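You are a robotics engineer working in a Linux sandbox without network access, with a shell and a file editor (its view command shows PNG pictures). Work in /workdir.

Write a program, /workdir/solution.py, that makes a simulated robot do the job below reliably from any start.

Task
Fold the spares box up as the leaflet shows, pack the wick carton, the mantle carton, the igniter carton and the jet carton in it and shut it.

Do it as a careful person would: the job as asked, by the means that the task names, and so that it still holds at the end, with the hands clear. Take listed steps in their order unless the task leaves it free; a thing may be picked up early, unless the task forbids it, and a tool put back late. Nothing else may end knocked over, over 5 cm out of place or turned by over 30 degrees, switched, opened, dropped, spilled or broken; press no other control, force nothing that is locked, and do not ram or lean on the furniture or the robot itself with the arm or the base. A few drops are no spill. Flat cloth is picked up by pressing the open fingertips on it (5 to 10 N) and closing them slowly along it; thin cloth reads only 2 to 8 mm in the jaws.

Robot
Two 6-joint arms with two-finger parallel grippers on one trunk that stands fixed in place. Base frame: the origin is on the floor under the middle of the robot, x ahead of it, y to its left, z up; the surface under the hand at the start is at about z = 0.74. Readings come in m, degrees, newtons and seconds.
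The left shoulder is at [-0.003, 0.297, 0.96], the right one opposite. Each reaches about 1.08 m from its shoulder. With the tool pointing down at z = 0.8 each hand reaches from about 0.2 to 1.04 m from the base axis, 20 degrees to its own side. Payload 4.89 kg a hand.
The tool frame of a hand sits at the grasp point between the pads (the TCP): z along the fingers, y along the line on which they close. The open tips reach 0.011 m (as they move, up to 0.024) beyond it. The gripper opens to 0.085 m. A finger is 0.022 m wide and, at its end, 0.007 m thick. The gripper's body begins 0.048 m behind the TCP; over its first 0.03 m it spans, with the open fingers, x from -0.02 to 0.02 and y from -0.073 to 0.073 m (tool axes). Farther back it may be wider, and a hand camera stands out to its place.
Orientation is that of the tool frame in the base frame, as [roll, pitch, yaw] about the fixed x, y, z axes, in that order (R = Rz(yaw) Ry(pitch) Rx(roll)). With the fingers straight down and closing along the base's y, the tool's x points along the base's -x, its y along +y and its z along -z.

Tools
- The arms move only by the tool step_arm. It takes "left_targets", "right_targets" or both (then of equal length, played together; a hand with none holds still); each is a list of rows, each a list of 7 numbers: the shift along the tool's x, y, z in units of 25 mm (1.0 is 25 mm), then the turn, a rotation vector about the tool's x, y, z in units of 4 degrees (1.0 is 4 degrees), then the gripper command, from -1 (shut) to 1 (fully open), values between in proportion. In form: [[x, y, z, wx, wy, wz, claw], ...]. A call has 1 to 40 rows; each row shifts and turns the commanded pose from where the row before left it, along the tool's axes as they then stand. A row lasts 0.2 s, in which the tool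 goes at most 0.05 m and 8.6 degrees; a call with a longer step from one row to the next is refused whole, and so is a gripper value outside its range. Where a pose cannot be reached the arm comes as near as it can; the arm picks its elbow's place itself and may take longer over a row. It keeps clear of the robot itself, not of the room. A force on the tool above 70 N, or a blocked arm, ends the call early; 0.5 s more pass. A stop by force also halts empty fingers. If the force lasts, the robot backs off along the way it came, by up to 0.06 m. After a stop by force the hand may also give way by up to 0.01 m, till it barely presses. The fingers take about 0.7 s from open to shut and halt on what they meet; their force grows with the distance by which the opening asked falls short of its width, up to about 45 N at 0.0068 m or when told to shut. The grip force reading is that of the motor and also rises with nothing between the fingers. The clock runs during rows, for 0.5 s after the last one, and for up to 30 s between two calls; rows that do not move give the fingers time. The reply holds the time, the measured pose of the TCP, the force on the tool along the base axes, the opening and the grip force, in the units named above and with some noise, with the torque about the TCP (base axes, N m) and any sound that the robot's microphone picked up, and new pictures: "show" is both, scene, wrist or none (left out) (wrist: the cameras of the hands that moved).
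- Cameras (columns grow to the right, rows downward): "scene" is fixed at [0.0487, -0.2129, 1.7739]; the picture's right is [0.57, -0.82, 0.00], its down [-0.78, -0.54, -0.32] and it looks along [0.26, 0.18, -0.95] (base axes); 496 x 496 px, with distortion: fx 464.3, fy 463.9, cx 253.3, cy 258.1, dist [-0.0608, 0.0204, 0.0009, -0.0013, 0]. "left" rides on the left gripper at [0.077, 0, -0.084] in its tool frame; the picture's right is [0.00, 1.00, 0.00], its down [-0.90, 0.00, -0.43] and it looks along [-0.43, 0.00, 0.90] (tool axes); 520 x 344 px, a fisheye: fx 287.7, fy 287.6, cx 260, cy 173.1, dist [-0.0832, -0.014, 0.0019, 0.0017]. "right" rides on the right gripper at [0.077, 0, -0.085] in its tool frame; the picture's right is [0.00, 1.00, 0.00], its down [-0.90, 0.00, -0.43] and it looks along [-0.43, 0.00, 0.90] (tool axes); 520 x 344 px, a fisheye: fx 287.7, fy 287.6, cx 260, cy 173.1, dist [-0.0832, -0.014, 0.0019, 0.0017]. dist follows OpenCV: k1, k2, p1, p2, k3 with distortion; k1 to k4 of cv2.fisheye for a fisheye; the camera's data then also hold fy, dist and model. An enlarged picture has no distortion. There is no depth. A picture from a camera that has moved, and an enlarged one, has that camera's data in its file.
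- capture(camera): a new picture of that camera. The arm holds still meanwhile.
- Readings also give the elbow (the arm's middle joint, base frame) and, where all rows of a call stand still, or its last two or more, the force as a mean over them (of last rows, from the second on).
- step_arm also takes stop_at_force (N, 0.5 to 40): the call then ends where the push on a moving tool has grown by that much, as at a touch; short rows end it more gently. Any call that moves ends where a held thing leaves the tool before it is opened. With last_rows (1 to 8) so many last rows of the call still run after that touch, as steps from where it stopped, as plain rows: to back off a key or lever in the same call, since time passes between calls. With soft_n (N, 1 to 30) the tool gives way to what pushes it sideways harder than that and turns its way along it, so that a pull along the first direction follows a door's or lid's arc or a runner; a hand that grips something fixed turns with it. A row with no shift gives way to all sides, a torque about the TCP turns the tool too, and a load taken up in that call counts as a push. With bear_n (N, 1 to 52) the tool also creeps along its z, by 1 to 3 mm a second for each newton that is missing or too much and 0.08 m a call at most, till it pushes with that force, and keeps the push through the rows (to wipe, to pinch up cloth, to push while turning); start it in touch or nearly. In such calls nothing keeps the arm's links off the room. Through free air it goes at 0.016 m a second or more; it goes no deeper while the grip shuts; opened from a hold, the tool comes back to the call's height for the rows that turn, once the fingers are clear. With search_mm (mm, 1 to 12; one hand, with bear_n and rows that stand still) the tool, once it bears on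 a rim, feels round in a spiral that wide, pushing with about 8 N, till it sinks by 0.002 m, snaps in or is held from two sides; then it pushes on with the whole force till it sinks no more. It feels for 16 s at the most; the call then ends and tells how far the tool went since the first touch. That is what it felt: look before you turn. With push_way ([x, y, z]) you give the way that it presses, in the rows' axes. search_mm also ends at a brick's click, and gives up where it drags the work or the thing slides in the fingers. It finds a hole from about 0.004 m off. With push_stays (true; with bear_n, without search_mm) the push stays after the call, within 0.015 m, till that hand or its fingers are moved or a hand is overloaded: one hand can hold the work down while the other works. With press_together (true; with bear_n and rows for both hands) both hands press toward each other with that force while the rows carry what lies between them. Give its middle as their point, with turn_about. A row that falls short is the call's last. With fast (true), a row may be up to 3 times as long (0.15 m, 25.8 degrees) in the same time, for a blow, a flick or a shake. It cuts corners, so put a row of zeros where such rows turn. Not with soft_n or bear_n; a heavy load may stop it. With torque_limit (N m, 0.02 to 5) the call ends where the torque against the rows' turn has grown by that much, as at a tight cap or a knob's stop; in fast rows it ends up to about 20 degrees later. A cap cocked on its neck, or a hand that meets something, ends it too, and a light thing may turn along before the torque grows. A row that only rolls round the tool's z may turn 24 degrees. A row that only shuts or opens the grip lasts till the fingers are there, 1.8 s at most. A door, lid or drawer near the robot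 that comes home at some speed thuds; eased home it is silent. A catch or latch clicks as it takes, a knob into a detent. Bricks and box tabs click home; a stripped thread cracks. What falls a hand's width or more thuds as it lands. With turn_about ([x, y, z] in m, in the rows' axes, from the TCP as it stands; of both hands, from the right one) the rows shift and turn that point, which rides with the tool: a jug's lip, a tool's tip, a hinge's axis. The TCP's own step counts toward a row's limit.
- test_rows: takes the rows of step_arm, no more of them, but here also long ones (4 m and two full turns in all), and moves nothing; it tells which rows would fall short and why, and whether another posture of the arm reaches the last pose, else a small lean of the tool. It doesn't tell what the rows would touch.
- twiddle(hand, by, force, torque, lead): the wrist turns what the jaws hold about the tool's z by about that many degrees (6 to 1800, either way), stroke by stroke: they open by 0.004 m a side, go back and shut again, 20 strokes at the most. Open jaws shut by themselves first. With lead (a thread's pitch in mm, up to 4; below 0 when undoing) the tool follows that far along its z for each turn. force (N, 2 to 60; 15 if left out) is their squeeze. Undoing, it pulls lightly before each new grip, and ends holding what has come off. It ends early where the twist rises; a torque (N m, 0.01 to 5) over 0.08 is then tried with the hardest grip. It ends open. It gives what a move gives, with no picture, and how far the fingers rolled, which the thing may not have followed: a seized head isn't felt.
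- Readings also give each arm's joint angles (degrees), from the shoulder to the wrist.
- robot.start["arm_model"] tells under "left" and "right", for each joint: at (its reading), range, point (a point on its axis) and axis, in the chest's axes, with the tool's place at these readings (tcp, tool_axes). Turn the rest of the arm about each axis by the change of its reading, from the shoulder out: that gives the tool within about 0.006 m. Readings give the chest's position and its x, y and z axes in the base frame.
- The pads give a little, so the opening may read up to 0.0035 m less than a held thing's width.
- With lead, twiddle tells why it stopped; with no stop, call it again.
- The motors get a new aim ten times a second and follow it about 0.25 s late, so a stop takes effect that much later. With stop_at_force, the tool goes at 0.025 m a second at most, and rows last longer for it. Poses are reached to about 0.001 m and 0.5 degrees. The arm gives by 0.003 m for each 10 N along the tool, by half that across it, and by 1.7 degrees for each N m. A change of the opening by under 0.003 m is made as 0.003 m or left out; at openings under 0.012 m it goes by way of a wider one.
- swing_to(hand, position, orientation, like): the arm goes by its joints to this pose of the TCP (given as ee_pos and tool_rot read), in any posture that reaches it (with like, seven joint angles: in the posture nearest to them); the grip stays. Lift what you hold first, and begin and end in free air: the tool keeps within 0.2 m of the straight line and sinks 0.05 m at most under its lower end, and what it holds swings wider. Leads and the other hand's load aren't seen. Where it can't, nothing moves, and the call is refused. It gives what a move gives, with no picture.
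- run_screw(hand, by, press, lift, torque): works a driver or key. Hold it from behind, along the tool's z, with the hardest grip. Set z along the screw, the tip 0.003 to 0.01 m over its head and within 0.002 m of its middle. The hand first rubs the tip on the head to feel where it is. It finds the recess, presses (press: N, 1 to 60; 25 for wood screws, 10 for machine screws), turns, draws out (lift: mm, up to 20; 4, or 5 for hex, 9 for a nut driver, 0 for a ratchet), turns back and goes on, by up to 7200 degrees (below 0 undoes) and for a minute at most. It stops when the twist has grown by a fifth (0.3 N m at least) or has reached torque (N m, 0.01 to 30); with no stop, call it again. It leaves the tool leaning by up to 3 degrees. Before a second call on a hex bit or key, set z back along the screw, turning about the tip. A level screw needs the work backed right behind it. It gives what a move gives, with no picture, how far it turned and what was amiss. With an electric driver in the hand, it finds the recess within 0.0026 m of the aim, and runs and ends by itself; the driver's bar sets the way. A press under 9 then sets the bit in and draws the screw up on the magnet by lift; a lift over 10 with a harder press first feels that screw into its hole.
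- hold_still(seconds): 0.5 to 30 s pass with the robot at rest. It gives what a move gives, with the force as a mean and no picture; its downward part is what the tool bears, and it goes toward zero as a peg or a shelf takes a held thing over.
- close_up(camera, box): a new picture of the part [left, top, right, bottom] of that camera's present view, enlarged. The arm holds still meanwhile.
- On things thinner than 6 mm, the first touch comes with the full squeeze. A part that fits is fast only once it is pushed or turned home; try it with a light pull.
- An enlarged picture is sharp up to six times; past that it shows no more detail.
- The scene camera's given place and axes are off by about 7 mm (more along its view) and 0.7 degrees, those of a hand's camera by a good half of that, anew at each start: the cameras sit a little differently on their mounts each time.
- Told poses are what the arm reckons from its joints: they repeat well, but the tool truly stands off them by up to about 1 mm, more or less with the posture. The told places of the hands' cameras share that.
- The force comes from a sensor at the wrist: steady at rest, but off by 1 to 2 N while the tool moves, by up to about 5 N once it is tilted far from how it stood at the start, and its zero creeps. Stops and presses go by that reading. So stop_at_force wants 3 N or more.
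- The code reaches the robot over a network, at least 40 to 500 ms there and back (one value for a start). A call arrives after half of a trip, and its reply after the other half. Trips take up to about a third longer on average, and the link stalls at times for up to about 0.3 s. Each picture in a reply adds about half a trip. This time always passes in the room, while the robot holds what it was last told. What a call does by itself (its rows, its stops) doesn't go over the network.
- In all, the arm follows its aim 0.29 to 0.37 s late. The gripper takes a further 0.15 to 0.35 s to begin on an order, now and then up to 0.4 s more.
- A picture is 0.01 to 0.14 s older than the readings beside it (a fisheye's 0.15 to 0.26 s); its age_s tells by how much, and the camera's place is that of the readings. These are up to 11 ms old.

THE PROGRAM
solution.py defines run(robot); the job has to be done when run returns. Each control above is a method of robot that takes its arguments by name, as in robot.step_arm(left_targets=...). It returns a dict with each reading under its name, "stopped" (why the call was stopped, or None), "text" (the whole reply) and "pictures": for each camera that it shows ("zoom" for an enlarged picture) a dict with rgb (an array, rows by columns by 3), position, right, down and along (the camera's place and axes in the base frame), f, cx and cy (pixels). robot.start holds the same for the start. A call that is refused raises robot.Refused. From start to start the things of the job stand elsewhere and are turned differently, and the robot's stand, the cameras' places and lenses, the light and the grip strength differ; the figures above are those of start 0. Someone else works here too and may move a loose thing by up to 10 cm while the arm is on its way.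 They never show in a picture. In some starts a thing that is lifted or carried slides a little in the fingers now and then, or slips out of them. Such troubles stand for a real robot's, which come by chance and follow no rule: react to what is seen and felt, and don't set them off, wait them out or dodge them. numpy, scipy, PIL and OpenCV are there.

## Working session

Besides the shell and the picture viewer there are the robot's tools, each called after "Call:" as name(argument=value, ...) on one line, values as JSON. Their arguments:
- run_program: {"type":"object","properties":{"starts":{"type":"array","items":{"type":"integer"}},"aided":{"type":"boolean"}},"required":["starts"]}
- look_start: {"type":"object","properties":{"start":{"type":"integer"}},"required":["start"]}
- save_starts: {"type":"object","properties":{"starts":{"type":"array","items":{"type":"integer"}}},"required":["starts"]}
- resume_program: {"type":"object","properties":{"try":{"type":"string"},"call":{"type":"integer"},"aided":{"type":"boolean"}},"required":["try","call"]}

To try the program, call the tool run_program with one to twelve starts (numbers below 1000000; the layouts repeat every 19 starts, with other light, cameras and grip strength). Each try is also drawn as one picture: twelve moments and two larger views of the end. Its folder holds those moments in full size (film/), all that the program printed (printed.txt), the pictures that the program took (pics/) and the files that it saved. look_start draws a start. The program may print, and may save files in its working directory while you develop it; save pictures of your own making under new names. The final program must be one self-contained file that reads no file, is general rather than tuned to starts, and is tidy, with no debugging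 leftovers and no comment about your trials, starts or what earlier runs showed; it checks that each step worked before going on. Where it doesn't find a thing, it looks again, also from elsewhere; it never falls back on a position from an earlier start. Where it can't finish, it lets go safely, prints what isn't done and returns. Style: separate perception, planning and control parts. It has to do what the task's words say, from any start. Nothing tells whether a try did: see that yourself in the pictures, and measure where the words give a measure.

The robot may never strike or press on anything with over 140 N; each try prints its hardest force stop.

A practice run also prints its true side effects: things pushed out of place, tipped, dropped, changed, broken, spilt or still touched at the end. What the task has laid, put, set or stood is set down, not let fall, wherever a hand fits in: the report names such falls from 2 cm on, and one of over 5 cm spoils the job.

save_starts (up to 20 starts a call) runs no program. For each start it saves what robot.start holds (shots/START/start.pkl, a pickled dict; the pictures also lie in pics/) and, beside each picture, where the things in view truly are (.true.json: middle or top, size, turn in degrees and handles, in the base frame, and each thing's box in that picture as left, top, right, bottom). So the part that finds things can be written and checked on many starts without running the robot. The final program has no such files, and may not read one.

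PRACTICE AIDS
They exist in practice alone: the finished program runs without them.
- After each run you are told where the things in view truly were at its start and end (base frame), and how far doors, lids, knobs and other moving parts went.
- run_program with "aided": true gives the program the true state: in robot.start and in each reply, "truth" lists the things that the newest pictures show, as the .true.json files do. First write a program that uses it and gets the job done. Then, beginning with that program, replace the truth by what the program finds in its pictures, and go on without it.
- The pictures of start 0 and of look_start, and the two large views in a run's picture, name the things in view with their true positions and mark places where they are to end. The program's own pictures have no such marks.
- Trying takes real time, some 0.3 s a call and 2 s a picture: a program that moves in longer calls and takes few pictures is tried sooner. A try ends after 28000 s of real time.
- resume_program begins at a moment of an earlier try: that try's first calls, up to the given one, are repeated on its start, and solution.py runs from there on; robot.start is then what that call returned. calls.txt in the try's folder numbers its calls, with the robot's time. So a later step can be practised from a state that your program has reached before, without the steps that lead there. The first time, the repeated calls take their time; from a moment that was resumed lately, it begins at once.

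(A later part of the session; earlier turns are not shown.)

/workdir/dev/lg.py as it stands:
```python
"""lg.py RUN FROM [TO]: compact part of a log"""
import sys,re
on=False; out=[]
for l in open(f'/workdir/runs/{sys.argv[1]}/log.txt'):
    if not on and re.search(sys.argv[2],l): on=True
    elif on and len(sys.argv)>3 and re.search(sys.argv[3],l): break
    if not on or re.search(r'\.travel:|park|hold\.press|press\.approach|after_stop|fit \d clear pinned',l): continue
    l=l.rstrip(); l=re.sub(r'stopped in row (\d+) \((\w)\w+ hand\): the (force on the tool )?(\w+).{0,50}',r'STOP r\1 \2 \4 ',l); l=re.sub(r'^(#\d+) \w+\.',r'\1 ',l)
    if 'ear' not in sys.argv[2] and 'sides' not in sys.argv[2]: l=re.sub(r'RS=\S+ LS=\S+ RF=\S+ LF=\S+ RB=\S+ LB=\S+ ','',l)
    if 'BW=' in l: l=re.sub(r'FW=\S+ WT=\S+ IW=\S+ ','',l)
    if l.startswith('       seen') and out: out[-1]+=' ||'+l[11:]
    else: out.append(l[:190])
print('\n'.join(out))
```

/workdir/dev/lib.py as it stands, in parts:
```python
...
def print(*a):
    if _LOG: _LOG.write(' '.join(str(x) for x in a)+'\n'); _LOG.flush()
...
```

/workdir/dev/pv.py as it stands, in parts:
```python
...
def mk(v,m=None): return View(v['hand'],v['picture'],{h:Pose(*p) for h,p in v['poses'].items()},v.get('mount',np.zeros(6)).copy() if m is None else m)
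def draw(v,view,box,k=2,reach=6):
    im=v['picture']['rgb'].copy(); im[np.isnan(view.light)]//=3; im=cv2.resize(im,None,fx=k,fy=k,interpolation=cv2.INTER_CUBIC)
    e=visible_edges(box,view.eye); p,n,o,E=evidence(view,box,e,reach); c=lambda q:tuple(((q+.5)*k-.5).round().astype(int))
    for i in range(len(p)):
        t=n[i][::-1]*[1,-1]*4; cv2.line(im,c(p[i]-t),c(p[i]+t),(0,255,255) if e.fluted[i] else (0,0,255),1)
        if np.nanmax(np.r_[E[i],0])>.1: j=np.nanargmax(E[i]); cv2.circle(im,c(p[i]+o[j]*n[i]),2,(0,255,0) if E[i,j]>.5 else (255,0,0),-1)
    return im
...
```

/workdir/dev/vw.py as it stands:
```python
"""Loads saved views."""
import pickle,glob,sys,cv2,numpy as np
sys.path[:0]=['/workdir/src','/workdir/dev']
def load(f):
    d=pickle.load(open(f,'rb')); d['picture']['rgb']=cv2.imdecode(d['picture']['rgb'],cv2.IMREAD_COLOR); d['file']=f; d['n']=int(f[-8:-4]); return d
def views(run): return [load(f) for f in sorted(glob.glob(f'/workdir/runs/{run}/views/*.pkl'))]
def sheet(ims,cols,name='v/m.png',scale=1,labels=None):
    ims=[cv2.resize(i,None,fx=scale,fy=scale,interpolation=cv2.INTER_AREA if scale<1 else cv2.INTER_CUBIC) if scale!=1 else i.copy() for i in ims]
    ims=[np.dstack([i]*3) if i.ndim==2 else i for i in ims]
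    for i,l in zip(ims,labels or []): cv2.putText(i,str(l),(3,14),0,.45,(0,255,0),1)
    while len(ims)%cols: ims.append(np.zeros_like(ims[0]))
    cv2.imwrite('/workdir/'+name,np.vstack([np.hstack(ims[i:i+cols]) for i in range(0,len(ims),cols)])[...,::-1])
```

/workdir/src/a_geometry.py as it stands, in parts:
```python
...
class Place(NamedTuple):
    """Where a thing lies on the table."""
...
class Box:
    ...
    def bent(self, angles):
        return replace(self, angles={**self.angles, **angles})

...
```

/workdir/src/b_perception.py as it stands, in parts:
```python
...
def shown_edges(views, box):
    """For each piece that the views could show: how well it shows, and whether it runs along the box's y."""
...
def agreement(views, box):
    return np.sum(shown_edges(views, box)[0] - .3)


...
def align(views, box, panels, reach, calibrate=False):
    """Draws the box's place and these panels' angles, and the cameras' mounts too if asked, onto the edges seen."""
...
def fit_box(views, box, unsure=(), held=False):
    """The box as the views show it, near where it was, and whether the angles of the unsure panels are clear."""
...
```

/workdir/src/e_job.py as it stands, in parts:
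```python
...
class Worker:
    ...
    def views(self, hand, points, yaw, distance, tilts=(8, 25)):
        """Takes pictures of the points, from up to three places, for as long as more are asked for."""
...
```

```bash
cd /workdir; for s in 3 13 14 15 16 17 18; do echo "-- $s"; python dev/lg.py 047_start$s 'tuck_wings:457' | sed 's/|[lr]F=([^)]*) //; s/ FL=[0-9]*//' | grep -v 'tuck_wings:460' | awk '/tuck_wings/{n++; if(n==2){print; next}} /tuck_wings/{last=$0; next} /shut:423/{k++; if(k==1){print last; print}; l2=$0; next} /lift_off/{if(l2)print l2; l2=""; next} {print}' | sed 's/.*\(#[0-9]* [a-z_]*\):[0-9]* L\[[0-9]*\] \(p=[^ ]* F=[^ ]*\).*||/\1 \2 ||/' | cut -c1-170 | head -9; done
```

```text
-- 3
#359 tuck_wings p=(62.8,-46.8,143.3) F=(4.5,-0.1,2.3) || (0.4194,0.1980,4.1) BW=90 LID=55 LW=98 RW=88
#361 tuck_wings p=(85.7,-52.8,136.8) F=(-0.8,-0.9,1.1) || (0.4227,0.1949,4.2) BW=91 LID=57 LW=87 RW=86
#364 shut p=(85.5,-40.8,116.0) F=(0.1,-0.3,1.9) || (0.4209,0.2025,4.9) BW=91 LID=63 LW=86 RW=86
#372 shut p=(86.9,-60.5,31.6) F=(-1.3,-0.1,4.9) || (0.4215,0.2018,4.5) BW=91 LID=92 LW=87 RW=87
     SEEN (0.4188,0.2019,4.7) BW=92 LID=75 LW=90 RW=90 gap=38.7 moved (-0.1,11.4,-1.4) ERR (-2.6,0.3,0.2) RB:90 LID:92
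!!! Trouble with 'shut the lid': the lid did not stay shut @ ['shut:430']
     fit 1 clear LOOSE
     SEEN (0.4188,0.2016,4.0) BW=92 LID=80 LW=90 RW=90 gap=25.1 moved (-0.0,-0.3,-0.7) ERR (-2.6,0.0,-0.6) RB:90 LID:92
#392 shut p=(89.6,-59.7,31.9) F=(-1.1,-1.1,5.3) || (0.4215,0.2018,4.5) BW=91 LID=92 LW=87 RW=87
-- 13
#326 tuck_wings p=(59.5,-52.4,135.9) F=(6.7,0.4,3.0) || (0.4004,0.1084,-4.8) BW=91 LID=59 LW=98 RW=94
#327 tuck_wings p=(84.4,-52.5,134.6) F=(-1.3,-0.6,1.0) || (0.4014,0.1080,-4.4) BW=91 LID=58 LW=87 RW=87
#330 shut p=(84.8,-39.8,114.0) F=(-1.6,-0.9,2.2) || (0.4010,0.1148,-3.7) BW=91 LID=64 LW=87 RW=86
#338 shut p=(86.1,-59.7,30.9) F=(-2.5,-0.9,5.2) || (0.4018,0.1133,-4.1) BW=91 LID=92 LW=87 RW=87
     SEEN (0.3997,0.1146,-4.2) BW=92 LID=90 LW=90 RW=90 gap=-7.0 moved (-1.7,12.9,-1.0) ERR (-2.2,1.0,-0.1) RB:90
=== end (call 344, clock 1042, real 1461)
-- 14
#345 tuck_wings p=(58.9,-52.3,139.6) F=(7.0,3.0,2.8) || (0.4231,0.3303,23.8) BW=87 LID=58 LW=90 RW=101
#347 tuck_wings p=(88.1,-52.8,137.7) F=(0.5,0.8,-0.2) || (0.4209,0.3323,24.2) BW=88 LID=59 LW=86 RW=86
#350 shut p=(87.9,-39.7,116.5) F=(0.5,0.5,1.1) || (0.4063,0.3471,30.1) BW=88 LID=66 LW=86 RW=86
#358 shut p=(89.3,-59.6,36.9) F=(0.5,0.8,1.8) || (0.4063,0.3476,30.3) BW=91 LID=89 LW=87 RW=87
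     SEEN (0.4050,0.3466,30.5) BW=91 LID=85 LW=90 RW=90 gap=10.0 moved (-6.4,35.4,3.1) ERR (-1.6,-0.2,0.3) RB:90 WT:90 IW:89 LID:89 FL:101
!!! Trouble with 'shut the lid': the lid did not stay shut @ ['shut:430']
     SEEN (0.4060,0.3461,30.1) BW=90 LID=83 LW=90 RW=90 gap=20.3 moved (0.5,-0.9,-0.4) ERR (-1.1,-1.1,-0.1) RB:90 WT:90 IW:89 LID:89 FL:101 LW:87
#376 shut p=(89.7,-59.9,32.2) F=(0.4,0.0,3.9) || (0.4073,0.3479,30.4) BW=91 LID=92 LW=87 RW=87
     SEEN (0.4060,0.3468,30.8) BW=92 LID=77 LW=90 RW=90 gap=34.9 moved (0.4,0.6,0.6) ERR (-1.6,-0.3,0.3) RB:90 WT:90 IW:89 LID:92
-- 15
#363 tuck_wings p=(58.2,-53.5,139.1) F=(6.4,-0.6,3.6) || (0.4357,0.2528,9.0) BW=87 LID=59 LW=93 RW=101
#365 tuck_wings p=(88.0,-52.3,137.7) F=(-0.2,-0.2,0.1) || (0.4384,0.2564,10.4) BW=87 LID=60 LW=86 RW=86
#368 shut p=(87.5,-40.2,117.2) F=(0.1,-1.7,1.3) || (0.4298,0.2756,14.4) BW=87 LID=67 LW=86 RW=86
#376 shut p=(89.1,-60.0,36.9) F=(0.7,-0.3,2.0) || (0.4295,0.2767,14.6) BW=91 LID=89 LW=87 RW=87
     SEEN (0.4273,0.2754,14.6) BW=92 LID=86 LW=90 RW=90 gap=7.5 moved (-2.2,34.6,3.0) ERR (-2.4,-0.7,0.0) RB:90 LID:89 FL:100
=== end (call 382, clock 1068, real 1494)
-- 16
#343 tuck_wings p=(62.4,-49.9,139.2) F=(3.6,0.8,1.1) || (0.4209,0.2170,3.1) BW=91 LID=56 LW=96 RW=90
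#345 tuck_wings p=(86.6,-52.9,137.4) F=(-2.4,0.2,-0.1) || (0.4260,0.2148,4.2) BW=90 LID=57 LW=86 RW=87
#348 shut p=(85.7,-40.4,116.4) F=(-0.6,-0.6,2.3) || (0.4195,0.2324,8.0) BW=90 LID=64 LW=86 RW=86
#356 shut p=(86.3,-60.1,36.6) F=(-1.0,0.4,1.1) || (0.4196,0.2324,8.0) BW=91 LID=90 LW=87 RW=87
     SEEN (0.4185,0.2331,7.9) BW=91 LID=90 LW=90 RW=90 gap=-4.4 moved (1.1,25.8,0.6) ERR (-1.0,0.8,-0.1) RB:90
=== end (call 362, clock 1156, real 1616)
-- 17
#336 tuck_wings p=(61.2,-52.3,137.7) F=(3.2,1.2,0.7) || (0.4853,0.1342,2.1) BW=91 LID=57 LW=96 RW=94
#338 tuck_wings p=(85.8,-53.0,136.8) F=(-2.2,0.4,0.2) || (0.4881,0.1335,3.3) BW=91 LID=57 LW=86 RW=87
#341 shut p=(85.7,-40.2,115.9) F=(-1.5,0.0,0.7) || (0.4847,0.1429,5.1) BW=90 LID=64 LW=86 RW=87
#349 shut p=(87.2,-60.2,31.4) F=(-3.2,-0.5,5.0) || (0.4851,0.1429,5.0) BW=91 LID=92 LW=87 RW=87
     SEEN (0.4829,0.1433,4.6) BW=91 LID=85 LW=90 RW=90 gap=11.0 moved (1.1,18.1,-1.9) ERR (-2.1,0.6,-0.4) RB:90 LID:92
!!! Trouble with 'shut the lid': the lid did not stay shut @ ['shut:430']
     SEEN (0.4849,0.1430,5.0) BW=92 LID=84 LW=91 RW=89 gap=14.2 moved (1.9,-0.4,0.3) ERR (-0.2,0.1,-0.0) RB:90 LID:92 LW:87
#367 shut p=(89.5,-59.8,32.6) F=(-2.7,-0.3,3.4) || (0.4852,0.1429,5.0) BW=91 LID=92 LW=87 RW=87
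     SEEN (0.4826,0.1427,4.8) BW=91 LID=77 LW=90 RW=90 gap=37.2 moved (-2.3,-0.2,-0.2) ERR (-2.6,-0.0,-0.3) RB:90 LID:92
-- 18
#338 tuck_wings p=(60.7,-52.3,138.4) F=(4.8,2.5,2.4) || (0.4953,0.1709,6.4) BW=91 LID=56 LW=95 RW=94
#340 tuck_wings p=(85.8,-52.8,136.5) F=(0.5,1.2,1.2) || (0.4975,0.1707,7.3) BW=91 LID=57 LW=86 RW=86
#343 shut p=(85.2,-40.0,115.3) F=(0.6,1.0,1.4) || (0.4944,0.1790,8.7) BW=90 LID=64 LW=86 RW=86
#351 shut p=(87.0,-60.1,32.1) F=(0.2,0.9,4.5) || (0.4955,0.1783,8.6) BW=91 LID=92 LW=87 RW=87
     SEEN (0.4939,0.1793,8.7) BW=98 LID=77 LW=90 RW=90 gap=14.7 moved (1.6,16.7,-1.9) ERR (-1.4,1.3,0.1) RB:90 BW:91 LID:92 FL:101 RW:87
!!! Trouble with 'shut the lid': the lid did not stay shut @ ['shut:430']
     SEEN (0.4955,0.1811,9.7) BW=97 LID=78 LW=91 RW=90 gap=12.5 moved (1.8,1.5,1.1) ERR (0.4,2.8,1.2) RB:90 BW:91 LID:92 FL:101 LW:87 RW:87
#369 shut p=(89.2,-59.5,32.2) F=(0.1,1.3,4.5) || (0.4955,0.1783,8.6) BW=91 LID=92 LW=87 RW=87
     SEEN (0.4939,0.1796,9.0) BW=93 LID=77 LW=90 RW=90 gap=30.7 moved (-1.8,-1.2,-0.8) ERR (-1.3,1.6,0.4) RB:90 LID:92
```

```bash
cd /workdir; cat > /tmp/t9.py <<'E'
import sys; sys.path[:0]=['/workdir/dev']
from pv import *
ims=[]
for s in (1,3,12,13,14,15,16,17,18):
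    V=[v for v in views(f'047_start{s}') if v['unsure']==['lid']]
    for v in V[:1]:
        g=v['guess']; b=Box(Place(*g[0]),dict(g[1]),*g[2:]).bent(SHUT_LID); vw=mk(v)
        f=fit_box([vw],b)[0]; f=align([vw],f.bent(SHUT_LID),(),4)
        print(s,v['n'],[ (a,round(agreement([vw],f.bent({'lid':a})),1),len(shown_edges([vw],f.bent({'lid':a}))[0])) for a in (92,90,87,84,80,77,72,66,60)])
        if s in (3,17): ims+= [draw(v,vw,f,3)[60:700,350:1250],draw(v,vw,f.bent({'lid':77}),3)[60:700,350:1250]]
sheet(ims,2,scale=.8)
E
OMP_NUM_THREADS=1 python /tmp/t9.py | sed 's/np.float[0-9]*//g; s/((/(/g'
```

```text
1 332 [(92, (-3.3), 66), (90, (-3.3), 66), (87, (-5.7), 79), (84, (-2.1), 72), (80, (0.5), 61), (77, (-0.0), 59), (72, (-0.4), 58), (66, (-0.9), 58), (60, (-1.2), 59)]
3 377 [(92, (7.7), 54), (90, (7.7), 54), (87, (9.7), 62), (84, (8.4), 59), (80, (8.0), 62), (77, (8.5), 61), (72, (8.0), 60), (66, (6.2), 59), (60, (6.3), 56)]
12 317 [(92, (15.4), 54), (90, (15.4), 54), (87, (18.7), 62), (84, (16.2), 59), (80, (14.4), 58), (77, (13.5), 57), (72, (12.2), 57), (66, (11.3), 60), (60, (12.4), 59)]
13 343 [(92, (15.1), 54), (90, (15.1), 54), (87, (15.7), 62), (84, (14.7), 59), (80, (12.0), 65), (77, (13.8), 61), (72, (13.5), 60), (66, (10.4), 62), (60, (11.6), 56)]
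14 363 [(92, (14.1), 54), (90, (14.1), 54), (87, (18.0), 61), (84, (15.4), 59), (80, (13.1), 58), (77, (12.2), 58), (72, (11.4), 57), (66, (10.7), 60), (60, (10.3), 63)]
15 381 [(92, (10.0), 54), (90, (10.0), 54), (87, (14.5), 62), (84, (11.5), 59), (80, (8.8), 58), (77, (6.9), 64), (72, (6.5), 63), (66, (7.0), 60), (60, (6.4), 63)]
16 361 [(92, (15.8), 54), (90, (15.8), 54), (87, (17.0), 62), (84, (14.6), 59), (80, (12.2), 58), (77, (10.2), 64), (72, (10.0), 62), (66, (11.5), 57), (60, (11.2), 57)]
17 354 [(92, (13.0), 54), (90, (13.0), 54), (87, (15.4), 62), (84, (14.0), 59), (80, (11.2), 58), (77, (10.8), 57), (72, (9.3), 58), (66, (10.8), 56), (60, (10.6), 56)]
18 356 [(92, (12.9), 54), (90, (12.9), 54), (87, (16.0), 61), (84, (15.1), 59), (80, (13.4), 58), (77, (12.3), 58), (72, (12.0), 57), (66, (12.2), 56), (60, (12.8), 57)]
```

View /workdir/v/m.png

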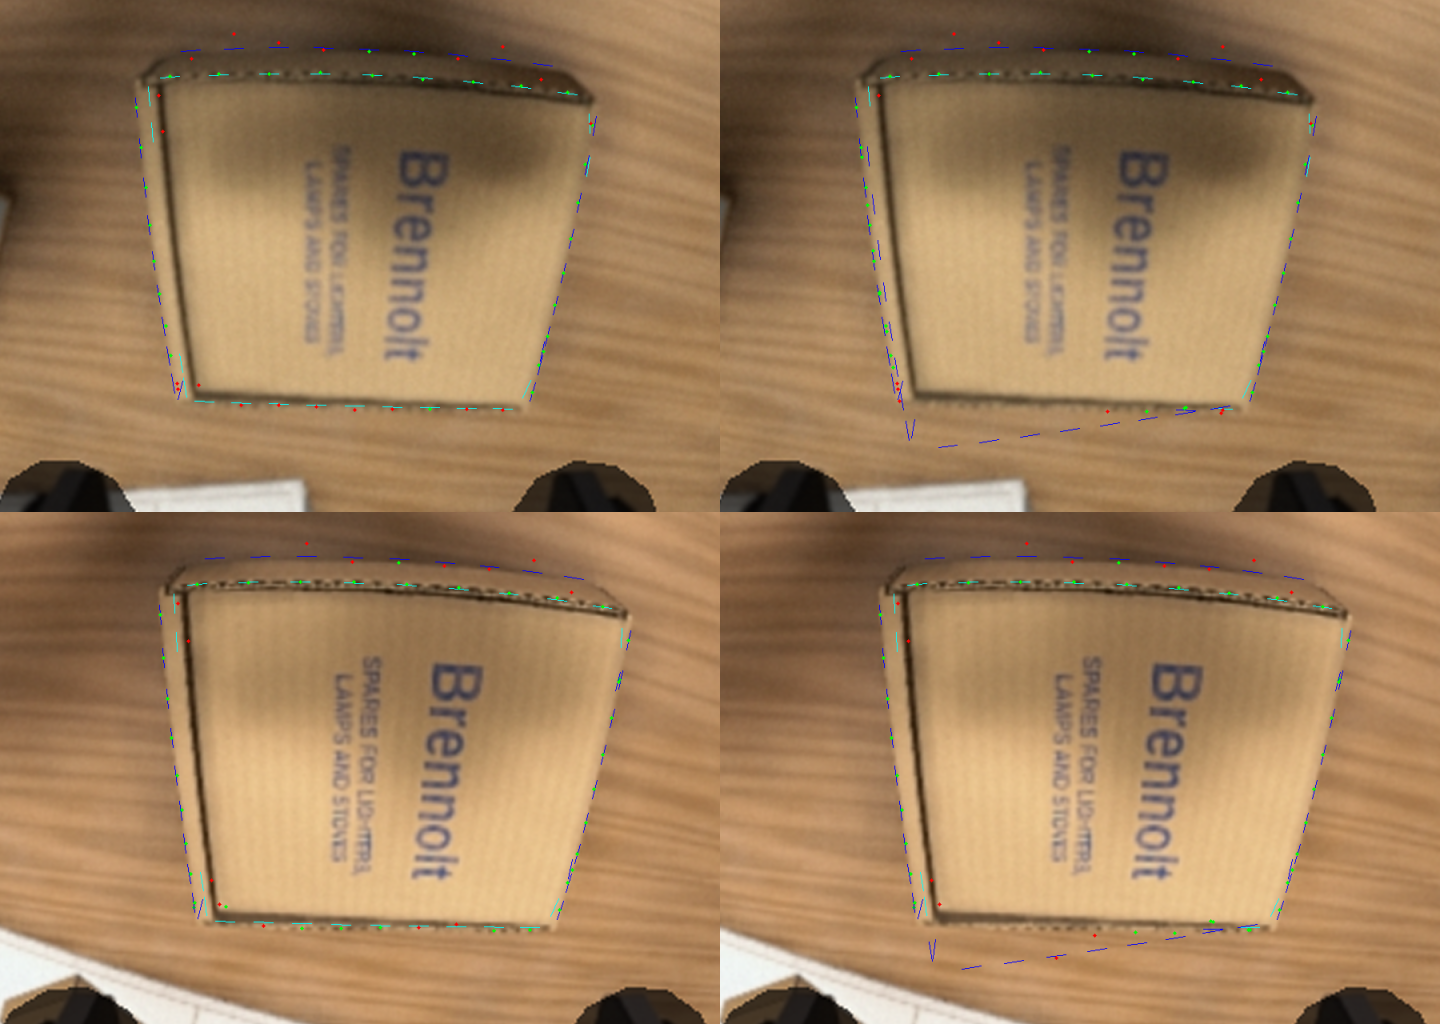

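```bash
cd /workdir; ls; wc -l src/*.py; ls runs | tail -30
```

```text
dev
pics
runs
shots
solution.py
src
start0
v
  374 src/a_geometry.py
  380 src/b_perception.py
  570 src/c_planning.py
  167 src/d_control.py
  499 src/e_job.py
 1990 total
038_start1
039_start1
040_start1
041_start1
042_start11
042_start14
042_start6
043_start0
043_start10
043_start2
043_start3
043_start4
043_start5
043_start6
043_start7
043_start8
043_start9
044_start7
045_start0
046_start0
047_start1
047_start11
047_start12
047_start13
047_start14
047_start15
047_start16
047_start17
047_start18
047_start3
```

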